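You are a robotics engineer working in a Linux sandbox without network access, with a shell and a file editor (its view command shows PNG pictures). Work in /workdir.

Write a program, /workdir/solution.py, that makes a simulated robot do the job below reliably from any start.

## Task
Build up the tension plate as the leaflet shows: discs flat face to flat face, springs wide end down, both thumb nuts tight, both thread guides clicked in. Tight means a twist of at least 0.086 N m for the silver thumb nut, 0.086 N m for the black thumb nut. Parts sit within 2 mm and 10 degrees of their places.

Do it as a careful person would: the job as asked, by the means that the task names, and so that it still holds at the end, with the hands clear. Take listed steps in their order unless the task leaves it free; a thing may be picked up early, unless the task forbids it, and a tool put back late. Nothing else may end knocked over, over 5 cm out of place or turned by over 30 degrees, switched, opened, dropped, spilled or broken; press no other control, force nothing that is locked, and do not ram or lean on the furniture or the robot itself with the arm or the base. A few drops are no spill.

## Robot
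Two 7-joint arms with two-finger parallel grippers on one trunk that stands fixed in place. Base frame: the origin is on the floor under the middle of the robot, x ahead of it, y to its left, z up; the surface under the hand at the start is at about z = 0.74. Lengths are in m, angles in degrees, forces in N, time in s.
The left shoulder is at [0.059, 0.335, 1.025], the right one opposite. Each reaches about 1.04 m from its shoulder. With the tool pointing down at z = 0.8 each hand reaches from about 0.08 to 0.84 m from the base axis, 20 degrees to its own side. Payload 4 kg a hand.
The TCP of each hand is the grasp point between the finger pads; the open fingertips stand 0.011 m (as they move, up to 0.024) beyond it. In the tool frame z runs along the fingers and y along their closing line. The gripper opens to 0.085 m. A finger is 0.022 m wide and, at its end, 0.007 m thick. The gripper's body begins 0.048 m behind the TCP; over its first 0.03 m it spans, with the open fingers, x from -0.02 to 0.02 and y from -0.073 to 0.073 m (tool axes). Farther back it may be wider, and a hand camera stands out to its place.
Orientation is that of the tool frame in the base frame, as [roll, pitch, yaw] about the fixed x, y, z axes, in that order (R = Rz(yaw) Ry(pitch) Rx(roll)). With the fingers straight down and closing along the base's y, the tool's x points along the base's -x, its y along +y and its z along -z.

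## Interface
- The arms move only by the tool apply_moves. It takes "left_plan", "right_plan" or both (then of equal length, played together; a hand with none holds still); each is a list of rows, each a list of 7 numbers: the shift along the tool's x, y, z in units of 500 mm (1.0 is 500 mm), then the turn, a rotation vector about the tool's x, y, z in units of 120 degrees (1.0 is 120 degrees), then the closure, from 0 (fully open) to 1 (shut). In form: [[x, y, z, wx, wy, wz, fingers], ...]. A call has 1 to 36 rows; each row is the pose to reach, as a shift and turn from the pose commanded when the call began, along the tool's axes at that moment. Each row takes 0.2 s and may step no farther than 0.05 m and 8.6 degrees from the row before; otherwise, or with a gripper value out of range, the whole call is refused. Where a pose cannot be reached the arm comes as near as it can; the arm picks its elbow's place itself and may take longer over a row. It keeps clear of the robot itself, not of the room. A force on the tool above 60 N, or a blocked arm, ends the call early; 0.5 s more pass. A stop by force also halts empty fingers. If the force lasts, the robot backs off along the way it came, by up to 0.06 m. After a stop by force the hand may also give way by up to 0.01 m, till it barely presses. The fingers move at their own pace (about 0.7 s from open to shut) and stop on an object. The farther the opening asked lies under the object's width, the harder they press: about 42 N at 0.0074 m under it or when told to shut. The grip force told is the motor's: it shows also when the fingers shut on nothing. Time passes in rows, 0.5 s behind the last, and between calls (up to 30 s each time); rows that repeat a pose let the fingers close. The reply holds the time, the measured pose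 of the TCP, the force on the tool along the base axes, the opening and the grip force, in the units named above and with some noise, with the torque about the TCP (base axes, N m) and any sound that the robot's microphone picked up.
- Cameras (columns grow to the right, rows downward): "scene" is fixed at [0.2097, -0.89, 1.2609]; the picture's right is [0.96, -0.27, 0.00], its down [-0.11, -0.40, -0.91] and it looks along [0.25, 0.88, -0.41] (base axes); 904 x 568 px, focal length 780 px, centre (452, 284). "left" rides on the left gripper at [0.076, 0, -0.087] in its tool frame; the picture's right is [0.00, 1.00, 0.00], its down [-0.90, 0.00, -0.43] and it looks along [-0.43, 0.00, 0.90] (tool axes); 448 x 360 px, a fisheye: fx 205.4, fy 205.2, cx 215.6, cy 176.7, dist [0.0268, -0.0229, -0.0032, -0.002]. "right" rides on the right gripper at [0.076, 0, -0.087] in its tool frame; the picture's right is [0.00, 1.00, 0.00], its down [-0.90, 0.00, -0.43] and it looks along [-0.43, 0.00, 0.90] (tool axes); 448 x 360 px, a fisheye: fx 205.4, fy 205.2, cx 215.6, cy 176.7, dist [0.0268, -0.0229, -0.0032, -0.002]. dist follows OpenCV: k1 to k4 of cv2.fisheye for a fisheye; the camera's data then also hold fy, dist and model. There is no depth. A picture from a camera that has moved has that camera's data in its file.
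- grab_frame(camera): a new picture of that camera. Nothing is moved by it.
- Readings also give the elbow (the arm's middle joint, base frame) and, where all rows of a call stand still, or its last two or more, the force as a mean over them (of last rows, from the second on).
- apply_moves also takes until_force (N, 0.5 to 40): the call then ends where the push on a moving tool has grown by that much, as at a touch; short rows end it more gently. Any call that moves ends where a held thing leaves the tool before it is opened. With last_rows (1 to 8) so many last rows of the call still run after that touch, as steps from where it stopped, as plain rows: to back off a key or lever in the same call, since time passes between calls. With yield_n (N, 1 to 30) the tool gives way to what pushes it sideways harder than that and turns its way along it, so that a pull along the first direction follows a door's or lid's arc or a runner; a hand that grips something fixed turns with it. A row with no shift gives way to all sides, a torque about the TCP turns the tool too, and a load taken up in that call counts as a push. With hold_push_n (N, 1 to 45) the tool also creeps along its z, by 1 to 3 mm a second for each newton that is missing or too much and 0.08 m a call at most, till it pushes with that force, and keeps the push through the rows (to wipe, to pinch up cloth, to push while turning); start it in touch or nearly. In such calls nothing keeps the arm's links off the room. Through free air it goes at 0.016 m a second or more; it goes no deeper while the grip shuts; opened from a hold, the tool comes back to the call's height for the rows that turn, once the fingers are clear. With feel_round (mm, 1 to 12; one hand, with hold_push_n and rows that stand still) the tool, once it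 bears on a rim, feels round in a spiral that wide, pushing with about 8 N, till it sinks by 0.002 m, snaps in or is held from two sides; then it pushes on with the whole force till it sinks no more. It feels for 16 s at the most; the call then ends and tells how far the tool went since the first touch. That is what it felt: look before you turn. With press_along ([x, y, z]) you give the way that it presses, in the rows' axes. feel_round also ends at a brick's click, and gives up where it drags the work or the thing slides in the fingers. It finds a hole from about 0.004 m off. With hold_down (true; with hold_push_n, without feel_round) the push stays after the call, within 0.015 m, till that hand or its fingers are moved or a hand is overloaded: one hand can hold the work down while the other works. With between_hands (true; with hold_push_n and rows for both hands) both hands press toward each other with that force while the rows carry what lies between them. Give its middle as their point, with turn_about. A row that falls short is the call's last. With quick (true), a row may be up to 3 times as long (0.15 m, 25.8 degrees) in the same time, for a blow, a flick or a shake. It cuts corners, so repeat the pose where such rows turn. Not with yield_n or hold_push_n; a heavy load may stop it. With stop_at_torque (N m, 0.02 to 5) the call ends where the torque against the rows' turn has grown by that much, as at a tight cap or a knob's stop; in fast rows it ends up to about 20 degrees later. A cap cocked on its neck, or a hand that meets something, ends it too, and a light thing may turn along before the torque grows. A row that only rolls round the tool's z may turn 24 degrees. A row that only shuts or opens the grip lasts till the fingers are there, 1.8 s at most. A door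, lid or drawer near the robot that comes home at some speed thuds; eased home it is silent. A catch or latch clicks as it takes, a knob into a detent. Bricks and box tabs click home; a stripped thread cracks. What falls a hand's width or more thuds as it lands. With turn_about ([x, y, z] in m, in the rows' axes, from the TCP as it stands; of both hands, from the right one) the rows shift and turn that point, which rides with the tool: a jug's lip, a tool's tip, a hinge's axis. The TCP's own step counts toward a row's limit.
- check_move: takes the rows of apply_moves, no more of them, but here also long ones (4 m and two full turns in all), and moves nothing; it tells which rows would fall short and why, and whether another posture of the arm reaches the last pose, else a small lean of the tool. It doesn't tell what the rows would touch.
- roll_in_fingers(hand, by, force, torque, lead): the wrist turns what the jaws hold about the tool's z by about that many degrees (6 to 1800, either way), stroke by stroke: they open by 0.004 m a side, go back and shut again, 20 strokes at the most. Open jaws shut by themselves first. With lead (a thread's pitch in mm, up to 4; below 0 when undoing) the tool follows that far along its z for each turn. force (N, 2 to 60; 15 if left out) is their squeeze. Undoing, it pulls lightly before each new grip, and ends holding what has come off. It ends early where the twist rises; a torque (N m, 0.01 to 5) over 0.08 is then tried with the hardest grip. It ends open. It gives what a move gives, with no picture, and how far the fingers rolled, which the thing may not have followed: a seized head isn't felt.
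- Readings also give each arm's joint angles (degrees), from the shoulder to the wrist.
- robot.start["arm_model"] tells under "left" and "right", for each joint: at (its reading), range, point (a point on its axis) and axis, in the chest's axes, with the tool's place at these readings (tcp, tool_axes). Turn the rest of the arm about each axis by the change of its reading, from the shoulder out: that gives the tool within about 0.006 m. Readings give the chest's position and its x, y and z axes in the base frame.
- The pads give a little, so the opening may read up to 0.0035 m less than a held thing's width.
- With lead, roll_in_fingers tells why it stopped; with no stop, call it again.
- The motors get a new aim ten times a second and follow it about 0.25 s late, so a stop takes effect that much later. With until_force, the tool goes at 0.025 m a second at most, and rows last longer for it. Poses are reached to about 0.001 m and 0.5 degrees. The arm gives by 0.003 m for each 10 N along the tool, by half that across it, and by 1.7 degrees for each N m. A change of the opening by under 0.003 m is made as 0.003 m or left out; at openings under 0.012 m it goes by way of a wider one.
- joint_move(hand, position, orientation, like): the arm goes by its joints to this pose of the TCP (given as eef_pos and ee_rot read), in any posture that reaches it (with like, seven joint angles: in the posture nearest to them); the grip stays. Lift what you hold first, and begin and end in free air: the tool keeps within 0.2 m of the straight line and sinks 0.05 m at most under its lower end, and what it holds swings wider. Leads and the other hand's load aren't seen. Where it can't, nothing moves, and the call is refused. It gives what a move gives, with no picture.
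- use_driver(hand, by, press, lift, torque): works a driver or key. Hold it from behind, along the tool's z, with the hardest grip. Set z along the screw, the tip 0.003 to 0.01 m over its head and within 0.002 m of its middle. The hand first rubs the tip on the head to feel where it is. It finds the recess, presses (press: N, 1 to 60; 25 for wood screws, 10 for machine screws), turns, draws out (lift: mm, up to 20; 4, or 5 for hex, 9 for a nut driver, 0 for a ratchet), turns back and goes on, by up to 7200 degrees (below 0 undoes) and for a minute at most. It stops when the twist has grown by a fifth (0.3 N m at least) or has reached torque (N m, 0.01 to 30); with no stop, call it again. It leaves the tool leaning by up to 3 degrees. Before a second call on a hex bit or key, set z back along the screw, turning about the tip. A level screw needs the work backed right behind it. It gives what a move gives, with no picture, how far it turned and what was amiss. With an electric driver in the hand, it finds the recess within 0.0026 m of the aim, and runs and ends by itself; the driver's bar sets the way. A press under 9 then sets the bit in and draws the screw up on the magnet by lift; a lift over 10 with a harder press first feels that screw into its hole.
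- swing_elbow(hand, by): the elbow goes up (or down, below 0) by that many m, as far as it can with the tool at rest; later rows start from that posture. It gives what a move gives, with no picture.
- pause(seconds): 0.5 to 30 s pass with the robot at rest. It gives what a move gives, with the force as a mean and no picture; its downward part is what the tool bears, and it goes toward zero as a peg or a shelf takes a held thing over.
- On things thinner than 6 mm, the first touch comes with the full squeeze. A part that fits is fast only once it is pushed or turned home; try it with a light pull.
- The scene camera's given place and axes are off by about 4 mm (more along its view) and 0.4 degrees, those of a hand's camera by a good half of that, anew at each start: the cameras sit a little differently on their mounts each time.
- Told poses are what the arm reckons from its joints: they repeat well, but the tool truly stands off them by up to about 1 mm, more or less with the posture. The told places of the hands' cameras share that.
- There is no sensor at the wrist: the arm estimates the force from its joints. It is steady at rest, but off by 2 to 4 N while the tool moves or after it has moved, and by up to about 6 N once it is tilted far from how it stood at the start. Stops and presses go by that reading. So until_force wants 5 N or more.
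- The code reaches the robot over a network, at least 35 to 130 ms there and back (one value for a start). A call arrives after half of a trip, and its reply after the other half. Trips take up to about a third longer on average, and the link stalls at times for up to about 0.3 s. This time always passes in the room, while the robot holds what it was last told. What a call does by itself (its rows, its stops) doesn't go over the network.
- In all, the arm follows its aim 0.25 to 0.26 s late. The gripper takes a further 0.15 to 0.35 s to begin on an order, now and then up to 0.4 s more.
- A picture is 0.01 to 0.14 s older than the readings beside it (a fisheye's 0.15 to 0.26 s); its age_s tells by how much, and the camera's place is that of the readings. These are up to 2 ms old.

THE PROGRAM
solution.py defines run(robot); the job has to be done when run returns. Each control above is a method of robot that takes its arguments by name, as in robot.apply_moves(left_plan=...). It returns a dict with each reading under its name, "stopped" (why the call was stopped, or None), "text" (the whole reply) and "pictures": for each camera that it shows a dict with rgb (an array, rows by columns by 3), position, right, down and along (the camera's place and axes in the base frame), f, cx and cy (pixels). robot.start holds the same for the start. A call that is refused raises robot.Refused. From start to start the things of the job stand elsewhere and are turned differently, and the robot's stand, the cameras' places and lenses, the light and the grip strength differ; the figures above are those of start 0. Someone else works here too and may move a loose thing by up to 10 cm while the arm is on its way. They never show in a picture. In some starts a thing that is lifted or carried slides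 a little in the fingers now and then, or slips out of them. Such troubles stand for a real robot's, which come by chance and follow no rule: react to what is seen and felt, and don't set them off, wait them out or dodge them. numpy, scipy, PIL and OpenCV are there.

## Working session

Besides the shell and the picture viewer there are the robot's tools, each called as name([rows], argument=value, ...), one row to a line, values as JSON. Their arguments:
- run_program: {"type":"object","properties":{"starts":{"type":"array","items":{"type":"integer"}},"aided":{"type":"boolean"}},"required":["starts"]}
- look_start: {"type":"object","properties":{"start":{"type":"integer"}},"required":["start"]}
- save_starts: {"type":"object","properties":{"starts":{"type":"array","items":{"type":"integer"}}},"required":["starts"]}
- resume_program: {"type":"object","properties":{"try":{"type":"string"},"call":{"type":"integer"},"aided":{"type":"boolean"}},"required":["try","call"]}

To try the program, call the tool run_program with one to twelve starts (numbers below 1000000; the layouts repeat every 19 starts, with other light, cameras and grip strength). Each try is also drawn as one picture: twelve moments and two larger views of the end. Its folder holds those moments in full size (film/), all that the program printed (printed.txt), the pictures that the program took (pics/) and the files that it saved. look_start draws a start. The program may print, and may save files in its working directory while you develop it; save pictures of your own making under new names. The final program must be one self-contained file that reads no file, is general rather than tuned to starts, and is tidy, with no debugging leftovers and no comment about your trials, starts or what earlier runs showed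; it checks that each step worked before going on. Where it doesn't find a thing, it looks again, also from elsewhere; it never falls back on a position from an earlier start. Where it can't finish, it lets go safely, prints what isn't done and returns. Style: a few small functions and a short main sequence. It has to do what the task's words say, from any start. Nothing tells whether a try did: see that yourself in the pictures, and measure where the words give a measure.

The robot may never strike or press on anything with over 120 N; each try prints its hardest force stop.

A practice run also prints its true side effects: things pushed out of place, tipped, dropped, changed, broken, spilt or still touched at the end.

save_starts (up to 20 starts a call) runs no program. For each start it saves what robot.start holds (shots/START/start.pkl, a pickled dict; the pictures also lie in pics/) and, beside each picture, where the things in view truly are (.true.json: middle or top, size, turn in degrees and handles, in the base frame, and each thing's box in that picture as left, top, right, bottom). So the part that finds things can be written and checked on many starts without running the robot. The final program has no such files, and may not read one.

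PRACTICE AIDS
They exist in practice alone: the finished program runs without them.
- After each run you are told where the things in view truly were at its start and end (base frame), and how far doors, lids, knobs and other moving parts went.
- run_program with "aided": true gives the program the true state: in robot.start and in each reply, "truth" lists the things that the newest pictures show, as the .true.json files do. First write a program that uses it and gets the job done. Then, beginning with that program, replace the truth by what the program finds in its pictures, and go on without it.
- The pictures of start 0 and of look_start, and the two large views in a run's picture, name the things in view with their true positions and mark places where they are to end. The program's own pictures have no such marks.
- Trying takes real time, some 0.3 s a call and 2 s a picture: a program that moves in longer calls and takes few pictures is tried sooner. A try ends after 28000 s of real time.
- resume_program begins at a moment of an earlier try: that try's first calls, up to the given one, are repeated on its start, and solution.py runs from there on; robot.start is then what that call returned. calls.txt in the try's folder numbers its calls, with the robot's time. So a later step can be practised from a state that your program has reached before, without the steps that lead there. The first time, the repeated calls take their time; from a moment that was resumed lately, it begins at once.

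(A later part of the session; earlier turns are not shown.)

```bash
cd /workdir && ls && cat build.sh dev_head.py && wc -l src/*.py
```

```text
build.sh
cache
cal1.py
cal2.py
cal6.npy
cal_1.py
dev_head.py
e.py
exp1.py
exp2.py
exp3.py
exp_survey.py
geo1.py
geo2.py
geo3.py
lib.py
mosaic.py
o1
o2
old
pics
runs
shots
solution.py
src
start0
t1.py
t2.py
t3.py
t3s.py
t4.py
t5.py
t6.py
t7.py
t8.py
t9.py
tab.py
tools.py
v
vis.py
#!/bin/bash
# usage: build.sh [experiment file]
cd /workdir; cat src/*.py > lib.py; cat dev_head.py >> lib.py; cp lib.py solution.py; [ -n "$1" ] && cat "$1" >> solution.py; python3 -c "import solution"

import pickle as _pk, time as _time, traceback as _tb
np.set_printoptions(precision=2, suppress=True, linewidth=200)
_LOGF = []
def LOG(*a):
    if not _LOGF: _LOGF.append(open("log.txt", "a"))
    print(*a, file=_LOGF[0], flush=True)
TRUTH = {}
LAST = []
class Spy:
    def __init__(s, r): s.r, s.start, s.Refused, s.n = r, r.start, r.Refused, 0
    def __getattr__(s, k):
        def f(**kw):
            s.n += 1; t = _time.time()
            r = getattr(s.r, k)(**kw)
            for th in r.get("truth", []) or []: TRUTH[th["name"], tuple(th["centre"])] = th
            if r.get("truth"): LAST[:] = r["truth"]
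            h = kw.get("hand") or ("left" if "left_plan" in kw else "right" if "right_plan" in kw else None)
            o = {a: b for a, b in kw.items() if "plan" not in a and a not in ("hand", "position", "orientation", "like", "press_along")}
            if k == "grab_frame": LOG(f"#{s.n} look", kw["camera"])
            elif h and h + "_eef_pos" in r:
                known = ("time", "left_", "right_", "chest", "left joints", "right joints")
                extra = " | ".join(l for l in r["text"].split("\n") if not l.startswith(known))
                LOG(f"#{s.n} t={r['time']} {k[:5]} {h[0]} n={len(kw.get(h+'_plan',[]))}", o or "", r[h + "_eef_pos"], r[h + "_ee_rot"], "F", r[h + "_force"], "w", r[h + "_width"], r[h + "_grip_force"], "j", [round(a) for a in r[h + "_joint angles"]], extra)
            else: LOG(f"#{s.n}", k, o, r["text"][:300].replace("\n", " | "))
            return r
        return f
def DUMP(name, obj): _pk.dump(obj, open(name + ".pkl", "wb"))
def RAW(views): return [(v.picture, v.tool, v.eye, v.axes) for v in views]
   80 src/10_base.py
   68 src/20_view.py
  144 src/30_hand.py
  162 src/40_bench.py
  242 src/50_parts.py
  134 src/60_grips.py
  830 total
```

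```bash
cd /workdir && cat src/10_base.py src/20_view.py src/30_hand.py
```

```text
"""Builds up the thread tension plate in the leaflet's order, finding everything with the hand cameras.

Lengths are in mm and angles in degrees. Places are in the plate's frame: its origin is on the table under the
plate's middle, with x away from the robot, y to the left and z up.
"""
from dataclasses import dataclass, field, replace
from functools import cache, cached_property
from itertools import product

import cv2
import numpy as np
from scipy import ndimage, optimize
from scipy.spatial.transform import Rotation

UP = np.array([0.0, 0.0, 1.0])
FULL_OPEN = 85.3
SIDES = {"right": -1, "left": 1}


class Trouble(Exception):
    """A step that did not work."""


def about(axis, degrees):
    return Rotation.from_euler(axis, degrees, degrees=True).as_matrix()


def unit(v):
    return v / (np.linalg.norm(v, axis=-1, keepdims=True) + 1e-12)


def dot(a, b):
    return np.einsum("...i,...i->...", a, b)


def grid(*ranges):
    return np.stack(np.meshgrid(*ranges, indexing="ij"), -1).reshape(-1, len(ranges)).astype(float)


def blur(image, sigma):
    return cv2.GaussianBlur(image, (0, 0), sigma)


@dataclass
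class Frame:
    """An origin and three axes, as the columns of a matrix."""
    origin: np.ndarray
    axes: np.ndarray

    @classmethod
    def flat(cls, x, y, yaw, z=0.0):
        return cls(np.array([x, y, z], float), about("z", yaw))

    def outer(self, points):
        return self.origin + np.asarray(points) @ self.axes.T

    def inner(self, points):
        return (np.asarray(points) - self.origin) @ self.axes


@dataclass
class Box:
    """A block between two corners of a frame."""
    low: tuple
    high: tuple
    frame: Frame = field(default_factory=lambda: Frame.flat(0, 0, 0))

    def gap(self, points):
        """How far the points are outside; below zero inside."""
        p = self.frame.inner(points)
        over = np.maximum(self.low - p, p - self.high)
        return np.linalg.norm(np.maximum(over, 0), axis=-1) + np.minimum(over.max(-1), 0)

    def hides(self, points, eye):
        p = self.frame.inner(points)
        ray = self.frame.inner(eye) - p + 1e-9
        a, b = (np.add(self.low, 1) - p) / ray, (np.subtract(self.high, 1) - p) / ray
        return np.minimum(a, b).max(-1).clip(0) < np.maximum(a, b).min(-1).clip(None, 1)


# ---------------------------------------------------------------- pictures

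OPEN_GRIPPER = np.array([[10, 360], [20, 295], [52, 238], [92, 234], [126, 196], [156, 196], [158, 238], [142, 276],
                         [152, 283], [278, 283], [288, 276], [272, 238], [272, 196], [304, 196], [338, 234],
                         [376, 238], [412, 295], [422, 360]])


def lookup(image, pixels):
    """The image's values at the pixels, interpolated; zero outside."""
    flat = pixels.reshape(-1, 2).astype(np.float32)
    padded = np.pad(flat, ((0, -len(flat) % 1024), (0, 0))).reshape(-1, 1024, 2)
    values = cv2.remap(image, padded, None, cv2.INTER_LINEAR).reshape(-1, *image.shape[2:])
    return values[:len(flat)].reshape(pixels.shape[:-1] + image.shape[2:])


def edge_field(image, noise=None):
    """Each edge as a vector at twice its normal's angle, about as long for a faint edge as for a strong one."""
    gx, gy = cv2.Sobel(image, cv2.CV_32F, 1, 0), cv2.Sobel(image, cv2.CV_32F, 0, 1)
    xx, yy, xy = dot(gx, gx), dot(gy, gy), dot(gx, gy)
    strength = np.sqrt(xx + yy) + 1e-6
    noise = noise or np.median(strength[strength > 1e-3])
    return np.dstack([xx - yy, 2 * xy]) / (strength * (np.sqrt(blur(xx + yy, 3)) + 2 * noise))[..., None]


class View:
    """One fisheye picture with the place of its camera."""

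    def __init__(self, picture, tool, mount, frame):
        self.picture, self.tool = picture, tool
        self.rgb = picture["rgb"].astype(np.float32)
        rows, columns = np.indices(self.rgb.shape[:2])
        self.free = (np.hypot(columns - picture["cx"], rows - picture["cy"]) < picture["f"]).astype(np.float32)
        cv2.fillPoly(self.free, [OPEN_GRIPPER], 0)
        self.remount(mount, frame)

    def remount(self, mount, frame):
        """Corrects the camera's told place by a shift and a turn along the tool's axes."""
        told = np.array([self.picture[k] for k in ("right", "down", "along")], float).T
        self.eye = frame.inner(np.multiply(self.picture["position"], 1000) + self.tool @ mount[:3])
        self.axes = frame.axes.T @ Rotation.from_rotvec(self.tool @ mount[3:], degrees=True).as_matrix() @ told

    @cached_property
    def tone(self):
        """Log colour as lightness, redness and blueness, each against the table's."""
        log = np.log(blur(self.rgb, 0.6) + 8)
        seen = log[self.free > 0]
        low, high = np.percentile(seen.mean(1), [55, 90])
        log -= np.median(seen[(seen.mean(1) >= low) & (seen.mean(1) <= high)], 0)
        return np.dstack([log.mean(2), log[..., 0] - log[..., 1], log[..., 2] - log[..., 1]])

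    @cached_property
    def edges(self):
        return edge_field(blur(cv2.resize(self.rgb, None, fx=2, fy=2, interpolation=cv2.INTER_CUBIC), 1.0))

    def project(self, points):
        p, q = self.picture, (points - self.eye) @ self.axes
        radius = np.hypot(q[..., 0], q[..., 1]) + 1e-12
        angle = np.arctan2(radius, q[..., 2])
        bent = np.where(angle < 1.3, angle * np.polyval([*p["dist"][::-1], 1], angle ** 2), 9) / radius
        return q[..., :2] * bent[..., None] * [p["f"], p["fy"]] + [p["cx"], p["cy"]]

    def sample(self, image, points):
        return lookup(image, self.project(points))

    def shows(self, points):
        return self.sample(self.free, points) > 0.99


# ---------------------------------------------------------------- the hands

CRUISE = 140


@dataclass
class Pose:
    """Where the TCP is. The fingers point down with the camera toward the robot, then tilt away from it, then yaw."""
    place: np.ndarray
    yaw: float
    tilt: float = 0.0

    @property
    def frame(self):
        return Frame(self.place, about("z", self.yaw) @ about("y", -self.tilt) @ np.diag([-1.0, 1.0, -1.0]))

    def moved(self, shift):
        return replace(self, place=self.place + shift)

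    def toward(self, other, share):
        return Pose(*(a + share * (b - a) for a, b in zip(vars(self).values(), vars(other).values())))


def line(start, end, step):
    """The poses of a straight move, no more than a step or 8 degrees apart."""
    count = int(max(np.linalg.norm(end.place - start.place) / step, np.hypot(end.yaw - start.yaw, end.tilt - start.tilt) / 8)) + 1
    return [start.toward(end, (k + 1) / count) for k in range(count)]


def detour(start, end):
    """The corners of a way that goes up, across well in front of the leaflet, and down."""
    def raised(pose):
        return pose.moved(UP * max(CRUISE - pose.place[2], 0))

    def drawn_back(pose):
        return Pose(np.minimum(raised(pose).place, [0, np.inf, np.inf]), pose.yaw)
    return [raised(start), drawn_back(start), drawn_back(end), raised(end), end]


def fingertip(opening):
    """How far the fingertips stand beyond the TCP."""
    return np.sqrt(57.15 ** 2 - (opening / 2 - 5.7) ** 2) - 32.7


class Hand:
    """One arm with its gripper and camera, moved by poses in the plate's frame as this arm reckons it."""

    def __init__(self, robot, name):
        self.robot, self.name, self.side = robot, name, SIDES[name]
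        self.reply, self.opening, self.held = robot.start, FULL_OPEN, None
        self.mount, self.plate = np.zeros(6), Frame.flat(500, 0, 0, 740)
        self.take_up()

    def read(self, key):
        return self.reply[f"{self.name}_{key}"]

    @property
    def tool(self):
        return Frame(self.plate.inner(np.multiply(self.read("eef_pos"), 1000)),
                     self.plate.axes.T @ about("xyz", self.read("ee_rot")))

    @property
    def width(self):
        return 1000 * self.read("width")

    def take_up(self):
        """Starts over from the measured pose where the commanded one is no longer known."""
        self.aim, self.settled = self.tool, 0
        near, closing = self.side * (135 - self.read("joint angles")[6]), self.aim.axes[:, 1]
        yaw = near + (np.degrees(np.arctan2(-closing[0], closing[1])) - near + 180) % 360 - 180
        forward = about("z", -yaw) @ self.aim.axes[:, 2]
        self.pose = Pose(self.aim.origin, yaw, np.degrees(np.arctan2(forward[0], -forward[2])))

    def call(self, control, **arguments):
        self.reply = getattr(self.robot, control)(hand=self.name, **arguments)
        self.take_up()
        return self.reply

    def plan(self, poses):
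        closure = float(np.clip(1 - self.opening / FULL_OPEN, 0, 1))
        turns = Rotation.from_matrix([self.aim.axes.T @ pose.frame.axes for pose in poses]).as_rotvec(degrees=True)
        return {f"{self.name}_plan": [[*(self.aim.inner(pose.place) / 500), *(turn / 120), closure]
                                      for pose, turn in zip(poses, turns)]}

    def play(self, poses, **options):
        """Runs the poses as one call and tells whether the last was reached."""
        self.reply = self.robot.apply_moves(**self.plan(poses), **options)
        goal, tool = poses[-1].frame, self.tool
        miss, twist = tool.origin - goal.origin, Rotation.from_matrix(tool.axes @ goal.axes.T).as_rotvec(degrees=True)
        if self.reply["stopped"] or np.linalg.norm(miss) > 3 or np.linalg.norm(twist) > 1.5:
            self.take_up()
            return False
        self.settled += 1
        share = 1 / min(self.settled + 1, 6)
        self.aim = Frame(goal.origin + share * miss, Rotation.from_rotvec(share * twist, degrees=True).as_matrix() @ goal.axes)
        self.pose = poses[-1]
        return True

    def follow(self, corners, step=40, **options):
        """Moves from corner to corner, coming to rest at each; tells whether the last was reached."""
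        poses, start = [self.pose], self.pose
        for corner in corners:
            if np.linalg.norm(corner.place - start.place) + abs(corner.yaw - start.yaw) + abs(corner.tilt - start.tilt) > 0.01:
                poses += line(start, corner, step) + [corner]
            start = corner
        poses.append(start)
        return all(self.play(poses[k:k + 20] + poses[k:k + 20][-1:], **options) for k in range(0, len(poses), 20))

    def go(self, *corners, step=40):
        if not self.follow(corners, step):
            raise Trouble(f"the {self.name} hand did not get there ({self.reply['stopped'] or 'out of reach'})")

    def lower(self, pose, force=9):
        """Moves gently and tells whether it got there without meeting that force."""
        return self.follow([pose], 4, until_force=force)

    def reaches(self, corners):
        poses = [p for a, b in zip([self.pose] + corners, corners) for p in (a.toward(b, 0.34), a.toward(b, 0.67), b)]
        return "every row is in reach" in self.robot.check_move(**self.plan(poses))["text"]

    def fingers(self, opening):
        self.opening = opening
        self.play([self.pose] * 3)

    def look(self):
        picture = self.robot.grab_frame(camera=self.name)["pictures"][self.name]
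        return View(picture, about("xyz", self.read("ee_rot")), self.mount, self.plate)

    def rest_pose(self, out):
        return Pose(self.plate.inner([320, out * self.side, 1000]), 20.0 * self.side)

    def set_posture(self, out):
        """Brings the arm by its joints into its working posture, elbow up, this far out to its side."""
        frame = self.rest_pose(out).frame
        angles = Rotation.from_matrix(self.plate.axes @ frame.axes).as_euler("xyz", degrees=True)
        self.call("joint_move", position=list(self.plate.outer(frame.origin) / 1000), orientation=list(angles),
                  like=[-20, 10, -30, 105, 10, 70, 130])

    def park(self):
        if np.linalg.norm(self.pose.place - self.rest_pose(400).place) > 5:
            self.follow(detour(self.pose, self.rest_pose(400)))
            self.set_posture(400)
```

```bash
cd /workdir && cat src/40_bench.py src/50_parts.py
```

```text
# ---------------------------------------------------------------- the plate, the boards and the leaflet

PLATE_TOP = 34.0
WALL = 210
HOLES = {"right": np.array([0, -82, PLATE_TOP]), "left": np.array([0, 82, PLATE_TOP])}
PEGS = grid([-30], [84, 28, -28, -84], [22])


def contrast(views, images, frames, inside, outside):
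    """For each frame (x, y, yaw): how much higher the images are at a pattern's inside points than outside."""
    angles = np.radians(frames[:, 2:])
    total = np.zeros(len(frames))
    for view, image in zip(views, images):
        means, shares = [], []
        for x, y, z in (inside.T, outside.T):
            points = np.stack([frames[:, :1] + x * np.cos(angles) - y * np.sin(angles),
                               frames[:, 1:2] + x * np.sin(angles) + y * np.cos(angles), z + 0 * angles], -1)
            value, shown = np.moveaxis(view.sample(np.dstack([image * view.free, view.free]), points), -1, 0)
            means.append(value.sum(1) / (shown.sum(1) + 1e-6))
            shares.append(shown.mean(1))
        total += (means[0] - means[1]) * np.minimum(*shares)
    return total / len(views)


def fit_pattern(name, views, images, ranges, inside, outside):
    """The frame within the ranges of x, y and yaw where a pattern shows best, sought on ever finer grids."""
    frames, step = grid(*ranges), np.array([r[1] - r[0] for r in ranges], float)
    for _ in range(6):
        scores = np.concatenate([contrast(views, images, frames[i:i + 4000], inside, outside)
                                 for i in range(0, len(frames), 4000)])
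        best, step = frames[scores.argmax()], step / 2
        frames = best + grid(*[range(-2, 3)] * 3) * step
    LOG(name, best, scores.max())
    if scores.max() < 0.1:
        raise Trouble(f"the {name} was not found")
    return Frame.flat(*best)


def darkness(view):
    return np.clip(-2 * view.tone[..., 0] - 0.6, 0, 1)


def find_plate(views):
    """The plate, by the dark ledge of its base between the light table and the light top."""
    along = np.linspace(-81, 81, 12)
    around = np.vstack([grid([-51], along, [0]), grid([-24], along, [34]), grid([-42, -38, -34, -30], [-91, 91], [0])])
    return fit_pattern("plate", views, [darkness(v) for v in views],
                       (range(-140, 200, 4), range(-240, 240, 8), range(-10, 11, 5)), grid([-42, -37, -32], along, [8]), around)


def find_hole(view, place, reach):
    """The middle of the small dark hole near a place on the plate's top, or None."""
    steps = np.arange(-reach - 5, reach + 5, 0.25)
    points = (place + grid(steps, steps, [0])).reshape(len(steps), len(steps), 3)
    patch = view.sample(view.rgb, points).mean(2)
    around = cv2.resize(ndimage.median_filter(patch[::4, ::4], 11), patch.shape)
    inner = np.linalg.norm(points - place, axis=-1) < reach
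    centre = points[inner][(blur(patch, 5) / (around + 1))[inner].argmin()]
    for _ in range(3):
        distance = np.linalg.norm(points - centre, axis=-1)
        rim = (distance > 3.8) & (distance < 5)
        level = np.median(patch[rim])
        weight = np.clip(0.85 * level - patch, 0, None) * (distance < 3.8) + 1e-9 * (distance < 1)
        centre = np.average(points.reshape(-1, 3), 0, weight.ravel())
    clean = patch[rim].std() < 0.12 * level and patch[distance < 1].mean() < 0.7 * level
    return centre if clean and view.shows(points[rim]).all() else None


def fit_mount(hand, views, reach, table=None):
    """Sets the camera's mount and the hand's frame of the plate so that all views agree on the plate's two holes."""
    found = [(view, hole, find_hole(view, hole, reach)) for view in views for hole in HOLES.values()]
    found = [(view, hole, view.project(centre)) for view, hole, centre in found if centre is not None]
    if len(found) < 6:
        raise Trouble("the plate's holes were not seen well enough")

    def errors(x):
        hand.mount, hand.plate = x[:6], Frame.flat(*x[6:])
        for view in views:
            view.remount(hand.mount, hand.plate)
        return np.concatenate([view.project(hole) - pixel for view, hole, pixel in found]
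                              + [x[:3] / 20, x[3:6] / 2, [2 * (x[9] - (table or x[9]))]])
    start = np.r_[hand.mount, hand.plate.origin[:2], 0, hand.plate.origin[2]]
    e = errors(optimize.least_squares(errors, start, loss="soft_l1", f_scale=0.3).x)
    LOG("calib", hand.name, len(found), hand.mount, hand.plate.origin, hand.plate.axes[1, 0] * 57.3, e[:-7].std())
    hand.take_up()


def calibrate(hand):
    """Looks at the plate from all sides and touches its top, to learn where it is for this arm; gives the views."""
    views = []
    for x, y, z, yaw, tilt in ((-40, 0, 140, 0, 0), (-10, 45, 115, 0, 0), (-10, -45, 115, 0, 0), (0, 0, 125, 0, 25),
                               (-60, 0, 120, 45, 0), (-60, 0, 130, 135, 0), (-60, 0, 125, 180, 0), (-40, 0, 125, 180, -25),
                               (-30, 0, 130, 90, 0)):
        hand.follow([Pose(np.array([x, y * hand.side, z], float), yaw * hand.side, tilt)])
        views.append(hand.look())
    fit_mount(hand, views, 9)
    touch = Pose(UP * (PLATE_TOP + fingertip(0)), 90 * hand.side)
    hand.opening = 0
    hand.go(touch.moved(UP * 70), touch.moved(UP * 8))
    hand.lower(touch.moved(UP * -8))
    table = hand.plate.origin[2] + hand.tool.origin[2] - touch.place[2]
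    hand.go(touch.moved(UP * 80))
    hand.fingers(FULL_OPEN)
    fit_mount(hand, views, 3, table if abs(table - hand.plate.origin[2]) < 3 else None)
    return views


def find_board(views, side):
    """A peg board, by the outline of its warm wood."""
    def outline(x, y):
        return np.vstack([grid([-x, x], np.linspace(-100, 100, 9), [10]), grid(np.linspace(-48, 48, 5), [-y, y], [10])])
    wood = [np.clip(5 * (v.tone[..., 1] - v.tone[..., 2]) - 0.6, 0, 1) for v in views]
    return fit_pattern("peg board", views, wood, (range(-200, 130, 10), side * np.arange(60, 480, 12), range(-48, 49, 8)),
                       np.vstack([outline(56, 108), outline(50, 102)]), np.vstack([outline(60, 112), outline(66, 118)]))


def find_leaflet(views):
    """The foot of the leaning leaflet, by the two dark bars of its view from above."""
    def on_sheet(ups, alongs):
        return grid([0], alongs, ups) @ about("y", 20).T
    bars = np.linspace(-163, -41, 8)
    paper = np.vstack([on_sheet([10, 34, 64, 89], bars), on_sheet([18, 21, 24, 74, 78, 81] * 2, [-174, -30])])
    return fit_pattern("leaflet", views, [darkness(v) for v in views],
                       (range(50, 130, 4), range(-130, 130, 8), range(-12, 13, 3)), on_sheet([18, 24, 74, 81], bars), paper)


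class Bench:
    """The things on the table that a hand has to keep clear of."""

    def __init__(self, boards, leaflet):
        self.parts = []
        self.top = Box((-28, -97, 26), (28, 97, PLATE_TOP))
        self.floors = [Box((-45, -85, -9), (45, 85, 8)), Box((-18, -60, -9), (18, 60, PLATE_TOP))]
        self.floors += [Box((-58, -110, -9), (58, 110, 10), board) for board in boards]
        self.leaflet = Box((0, -213, -99), (200, 213, 320), Frame(leaflet.origin, leaflet.axes @ about("y", 20)))
        self.pegs = np.vstack([board.outer(PEGS) for board in boards])
        self.pillars = [(0, y, 16, 93) for y in (-33, 33)] + [(0, y, 8, 53) for y in (-82, 82)]
        self.pillars += [(x, y, 7, 26) for x, y, _ in [*self.pegs, *(board.outer([30, -28, 0]) for board in boards)]]
        self.relief = np.zeros((800, 1400), np.float32)
        for box in self.floors:
            inside = box.gap(grid(range(-400, 400), range(-700, 700), [box.high[2] - 3])) < -2
            self.relief[inside.reshape(self.relief.shape)] = box.high[2]
        for x, y, _ in self.pegs:
            cv2.circle(self.relief, (round(y) + 700, round(x) + 400), 5, 20, -1)

    def height(self, points):
        """The height of what bears a thing at these points, leaving out the plate's overhanging top."""
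        return self.relief[(points[..., 0] + 400.5).astype(int).clip(0, 799), (points[..., 1] + 700.5).astype(int).clip(0, 1399)]

    def hides(self, points, eye):
        return np.any([box.hides(points, eye) for box in (self.top, self.leaflet, *self.floors)], 0)

    def gap(self, points, but=None):
        """How far each point is from the nearest thing, leaving out what stands at one place."""
        pillars = np.array(self.pillars + [part.pillar for part in self.parts])
        if but is not None:
            pillars = pillars[np.linalg.norm(pillars[:, :2] - but[:2], axis=1) > 9]
        aside = np.linalg.norm(points[:, None, :2] - pillars[:, :2], axis=2) - pillars[:, 2]
        return np.min([points[:, 2], WALL - points[:, 0], np.maximum(aside, points[:, 2:] - pillars[:, 3]).min(1),
                       *(box.gap(points) for box in (self.top, self.leaflet, *self.floors))], 0)


# ---------------------------------------------------------------- the parts and how they look

def ring(radius, height):
    angles = np.linspace(0, 2 * np.pi, max(8, round(2.5 * radius)), endpoint=False)
    return np.column_stack([radius * np.cos(angles), radius * np.sin(angles), np.full(len(angles), height)])


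class Kind:
    """A round part, by the corners (radius, height) of its section and its tone against the table with a tolerance.

    The pads take it at the height of its waist, with their tips at best this deep beyond it.
    """

    def __init__(self, name, section, tone, spread, waist, depth):
        self.name, self.tone, self.spread, self.depth = name, tone, spread, depth
        self.width, self.height = np.max(section, 0) * [2, 1]
        self.corners, self.waist = np.array(section) - [0, self.height / 2], waist - self.height / 2
        self.two_ended = set(map(tuple, self.corners)) != set(map(tuple, self.corners * [1, -1]))
        self.sides = np.roll(self.corners, -1, 0) - self.corners
        before = np.roll(self.sides, 1, 0)
        sharp = before[:, 0] * self.sides[:, 1] > before[:, 1] * self.sides[:, 0]
        self.rims = np.vstack([ring(*corner) for corner in self.corners[sharp] if corner[0]])
        self.body = cv2.erode(cv2.fillPoly(np.zeros((400, 200), np.uint8), [np.int32(self.corners * 10 + [0, 200])], 1), None)

    def holds(self, points):
        return lookup(self.body, np.stack([np.hypot(points[..., 0], points[..., 1]) * 10, points[..., 2] * 10 + 200], -1)) > 0

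    def outline(self, toward):
        """As seen from a direction in its xz plane: points on its edges, their directions, and how well each shows."""
        points, ways = [self.rims], [unit(np.cross(UP, self.rims))]
        for start, side in zip(self.corners, self.sides):
            cosine, count = side[0] * toward[2] / (side[1] * toward[0] + 1e-9), int(abs(side[1]) / 2.5)
            for sign in (-1, 1) if count and start[0] and abs(cosine) < 1 else ():
                spokes = np.array([[cosine, sign * np.sqrt(1 - cosine ** 2), 0], UP])
                points.append((start + (np.arange(count)[:, None] + 0.5) / count * side) @ spokes)
                ways.append(np.tile(unit(side @ spokes), (count, 1)))
        points, ways = np.vstack(points), np.vstack(ways)
        hidden = self.holds(points[:, None] + np.arange(0.5, 30, 0.5)[:, None] * toward).any(1)
        return points, ways, ~hidden * np.linalg.norm(np.cross(ways, toward), axis=1)

    def skin(self, view):
        """Points spread over the face that it shows along a frame's z."""
        across = np.linspace(-0.5, 0.5, 13) * max(self.width, self.height)
        rays = (grid(across, across, np.arange(20, -20, -0.25)) @ view.T).reshape(169, -1, 3)
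        inside = self.holds(rays)
        hits = rays[np.arange(169), inside.argmax(1)][inside.any(1)]
        return 0.85 * hits[np.linspace(0, len(hits) - 1, 16).astype(int)]

    @cached_property
    def looks(self):
        """Tables of its outline and skin for every fifth degree between its axis and the line of sight."""
        views = [about("y", angle + 0.01) for angle in range(0, 181, 5)]
        outlines = [self.outline(view @ UP) for view in views]
        keep = min(max((weights > 0).sum() for *_, weights in outlines), min(len(weights) for *_, weights in outlines))
        rows = [[a[np.argsort(-outline[2])[:keep]] for a in outline] + [self.skin(view)] for outline, view in zip(outlines, views)]
        return [np.array(column, np.float32) for column in zip(*rows)]


def washer(bore, radius, height):
    return [(bore, 0), (radius, 0), (radius, height), (bore, height)]


def dish(bore, flat, radius):
    return [(bore, 0), (flat, 0), (radius, 3.6), (flat - 0.5, 1.4), (bore, 1.4)]


def cone(foot, head, height):
    return [(0, 0), (foot, 0), (head, height), (0, height)]


def nut(bore, boss, radius):
    return [(bore, 0), (boss, 0), (boss, 3), (radius, 3), (radius, 17), (bore, 17)]


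BLUE, RED = ((-0.85, -0.4, 0.5), (0.3, 0.12, 0.12)), ((-1, 1.05, -0.05), (0.3, 0.2, 0.12))
WHITE, BRASS = ((-0.15, 0.01, -0.01), (0.25, 0.05, 0.05)), ((-0.7, 0.2, -0.75), (0.3, 0.1, 0.2))
STEEL, WIRE = ((-0.25, -0.03, 0.03), (0.25, 0.06, 0.06)), ((-0.95, -0.02, 0.04), (0.25, 0.08, 0.08))
BLACK = (-1.25, -0.02, 0.04), (0.25, 0.06, 0.06)

SPACER = Kind("blue spacer barrel", washer(3.4, 12, 10), *BLUE, 5, 3.5)
GUIDE = Kind("thread guide", [(0, 0), (2, 0), (2, 8), (6.5, 8), (6.5, 10.8), (4, 12.5), (6.5, 14.2), (6.5, 26), (0, 26)],
             *WHITE, 20, 5)
RED_FELT = Kind("red felt washer", washer(3.4, 10, 5), *RED, 2.5, 4.5)
WHITE_FELT = Kind("white felt washer", washer(2.9, 7.5, 5), *WHITE, 2.5, 4.5)
LARGE_DISC = Kind("large tension disc", dish(3.4, 12.2, 15), *STEEL, 3.6, 4.5)
SMALL_DISC = Kind("small tension disc", dish(2.9, 9.2, 11.3), *STEEL, 3.6, 4.5)
LARGE_SEAT = Kind("large spring seat", washer(3.4, 10, 5), *BRASS, 2.5, 4.5)
SMALL_SEAT = Kind("small spring seat", washer(2.9, 7.5, 5), *BRASS, 2.5, 4.5)
LARGE_SPRING = Kind("large beehive spring", cone(9.2, 5.4, 18), *WIRE, 4, 3)
SMALL_SPRING = Kind("small beehive spring", cone(7.2, 4.5, 14), *WIRE, 4, 3)
BLACK_NUT = Kind("black thumb nut", nut(3, 8.5, 13.6), *BLACK, 10, 7)
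SILVER_NUT = Kind("silver thumb nut", nut(2.5, 6.5, 10.5), *STEEL, 10, 7)


@dataclass(eq=False)
class Part:
    """A part as it was seen: its middle, the way from its foot to its head, and how well the pictures bore it out."""
    kind: Kind
    centre: np.ndarray
    axis: np.ndarray
    score: float = 0.0

    @property
    def rims(self):
        return self.centre + self.kind.rims @ basis(self.axis)

    @property
    def pillar(self):
        return (*self.centre[:2], np.linalg.norm((self.rims - self.centre)[:, :2], axis=1).max() + 1, self.rims[:, 2].max())

    def near(self, other, distance):
        return np.linalg.norm(self.centre - other.centre) < distance

    def into(self, frame):
        return replace(self, centre=frame.inner(self.centre), axis=self.axis @ frame.axes)

    def out_of(self, frame):
        return replace(self, centre=frame.outer(self.centre), axis=frame.axes @ self.axis)


def basis(axes, toward=(0.8, 0.6, 0.01)):
    """For each axis, the rows x, y, z of a frame with z along it and x as near as may be to a direction."""
    side = unit(np.cross(axes, toward))
    return np.stack([np.cross(side, axes), side, axes], -2)


def match(kind, views, bench, centres, axes, tone_weight=0.04):
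    """How well the pictures show a kind in poses: for each of the axes, a row of centres that lie close together."""
    middle, edge, tone, total, seen = centres.mean(1), 0, 0, 20, 1e-6
    for view in views:
        toward = unit(view.eye - middle)
        row = np.round(np.degrees(np.arccos(dot(toward, axes).clip(-1, 1))) / 5).astype(int)
        points, ways, weights, skin = (table[row] for table in kind.looks)
        frames = basis(axes, toward)
        points, skin = middle[:, None] + points @ frames, middle[:, None] + skin @ frames
        shown = weights * view.shows(points) * ~bench.hides(points, view.eye)
        pixels = view.project(points)
        u, v = np.moveaxis(unit(view.project(points + 0.1 * ways @ frames) - pixels), -1, 0)
        normals = np.float32(np.stack([v * v - u * u, -2 * u * v], -1) * shown[..., None])
        shifts = np.float32(view.project(centres) - view.project(middle)[:, None])[:, :, None]
        edge += np.einsum("nskc,nkc->ns", lookup(view.edges, np.float32(2 * pixels + 0.5)[:, None] + 2 * shifts), normals)
        total += (0.7 * shown + 0.3 * weights).sum(1, keepdims=True)
        shown = np.float32(view.shows(skin) & ~bench.hides(skin, view.eye))
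        tone += np.einsum("nskc,nk->nsc", lookup(view.tone, np.float32(view.project(skin))[:, None] + shifts), shown)
        seen += shown.sum(1)[:, None, None]
    DEBUG[:] = edge / total, tone / seen
    return edge / total - tone_weight * (((tone / seen - kind.tone) / kind.spread) ** 2).sum(-1)


def best_pose(kind, scores, centres, axes):
    n, s = np.unravel_index(scores.argmax(), scores.shape)
    part = Part(kind, centres[n, s], axes[n], scores[n, s])
    part.edge, part.tone = DEBUG[0][n, s], DEBUG[1][n, s]
    return part


def resting(kind, bench, places, axes):
    """For each axis, the centres of a kind that is set down at the places."""
    rims = np.float32(kind.rims[::2] @ basis(axes))[:, None]
    lift = (bench.height(rims + np.float32(places)[:, None]) - rims[..., 2]).max(-1)
    on_plate = (np.abs(places[:, :2]) < bench.top.high[:2]).all(1)
    return places * [1, 1, 0] + np.where(on_plate, PLATE_TOP - rims[..., 2].min(-1), lift)[..., None] * UP


def directions(tilts, step):
    return np.array([about("z", yaw) @ about("y", tilt) @ UP for tilt in tilts
                     for yaw in np.linspace(0, 360, max(1, round(360 / step * np.sin(np.radians(tilt)))), endpoint=False)])


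def refine(part, views, bench, turns, rounds):
    """The best pose near a part's; its axis may turn in none, one or both of heading and tilt."""
    for level in range(rounds):
        spin = np.array([UP, unit(np.cross(UP, part.axis))])
        steps = grid(*[(-1, 0, 1) if k < turns else (0,) for k in range(2)]) * 7 / 1.5 ** level
        axes = Rotation.from_rotvec(steps @ spin, degrees=True).apply(part.axis)
        centres = resting(part.kind, bench, part.centre + grid(range(-2, 3), range(-2, 3), [0]) * 0.7 / 1.8 ** level, axes)
        part = best_pose(part.kind, match(part.kind, views, bench, centres, axes), centres, axes)
    return part


def fit_part(kind, views, bench, near, reach, axes, turns, rounds, seeds=1):
    """The best pose of a kind at rest near a place, refined from the most promising of the axes."""
    shifts = grid(*[np.arange(-(reach // 1.5), reach // 1.5 + 1) * 1.5] * 2, [0])
    centres = resting(kind, bench, near + shifts[np.linalg.norm(shifts, axis=1) <= reach], axes)
    scores = match(kind, views, bench, centres, axes)
    starts = [Part(kind, centres[n, scores[n].argmax()], axes[n], scores[n].max()) for n in np.argsort(-scores.max(1))[:seeds]]
    return max((refine(part, views, bench, turns, rounds) for part in starts), key=lambda part: part.score)


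def fit_usual(kind, views, bench, near, reach, rounds):
    """A guide on its side, anything else standing."""
    if kind is GUIDE:
        return fit_part(kind, views, bench, near, reach, directions([90], 15), 1, rounds, rounds + 1)
    return fit_part(kind, views, bench, near, reach, np.array([UP, -UP][:1 + kind.two_ended]), 0, rounds, 2)


def fit_any(kind, views, bench, near, reach):
    """As it usually lies, unless the pictures clearly show it otherwise."""
    usual = fit_usual(kind, views, bench, near, reach, 5)
    other = fit_part(kind, views, bench, near, reach, directions(range(0, 181 if kind.two_ended else 91, 18), 20), 2, 4, 6)
    usual.other = other
    return other if other.score > usual.score + 0.04 and abs(other.axis[2] - usual.axis[2]) > 0.015 else usual


def busy_spots(views, bench):
    """Places where edges of many directions meet, as they do at a part but not along a border."""
    places, total, weight = grid(np.arange(-214, WALL - 6, 2), np.arange(-580, 580, 2), [10]), 0, 1e-3
    for view in views:
        edges = cv2.resize(view.edges, None, fx=0.5, fy=0.5, interpolation=cv2.INTER_AREA) * view.free[..., None]
        strength = np.clip(np.linalg.norm(edges, axis=2) - 0.2, 0, None)
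        mixed = blur(strength, 5) - np.linalg.norm(blur(unit(edges) * strength[..., None], 5), axis=2)
        share = unit(view.eye - places)[:, 2] ** 6
        near = share > 0.05
        share[~near] = 0
        share[near] *= view.shows(places[near]) & ~bench.leaflet.hides(places[near], view.eye)
        weight = weight + share
        share[near] *= view.sample(mixed, places[near])
        total = total + share
    busy, spots = total / weight, []
    places, busy = places[busy > 0.14], busy[busy > 0.14]
    while len(places):
        spots.append(places[busy.argmax()])
        far = np.linalg.norm(places - spots[-1], axis=1) > 13
        places, busy = places[far], busy[far]
    return spots


def best_views(views, bench, place):
    clear = [view for view in views if view.shows(place) and not bench.hides(place + 4 * UP, view.eye)]
    return sorted(clear, key=lambda view: np.linalg.norm(view.eye - place))[:4]


def distinct(parts):
    """The parts, best first, without those that overlap a better one."""
    kept = []
    for part in sorted(parts, key=lambda part: -part.score):
        if not any(part.near(other, 14) for other in kept):
            kept.append(part)
    return kept


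DEBUG = [0, 0]
```

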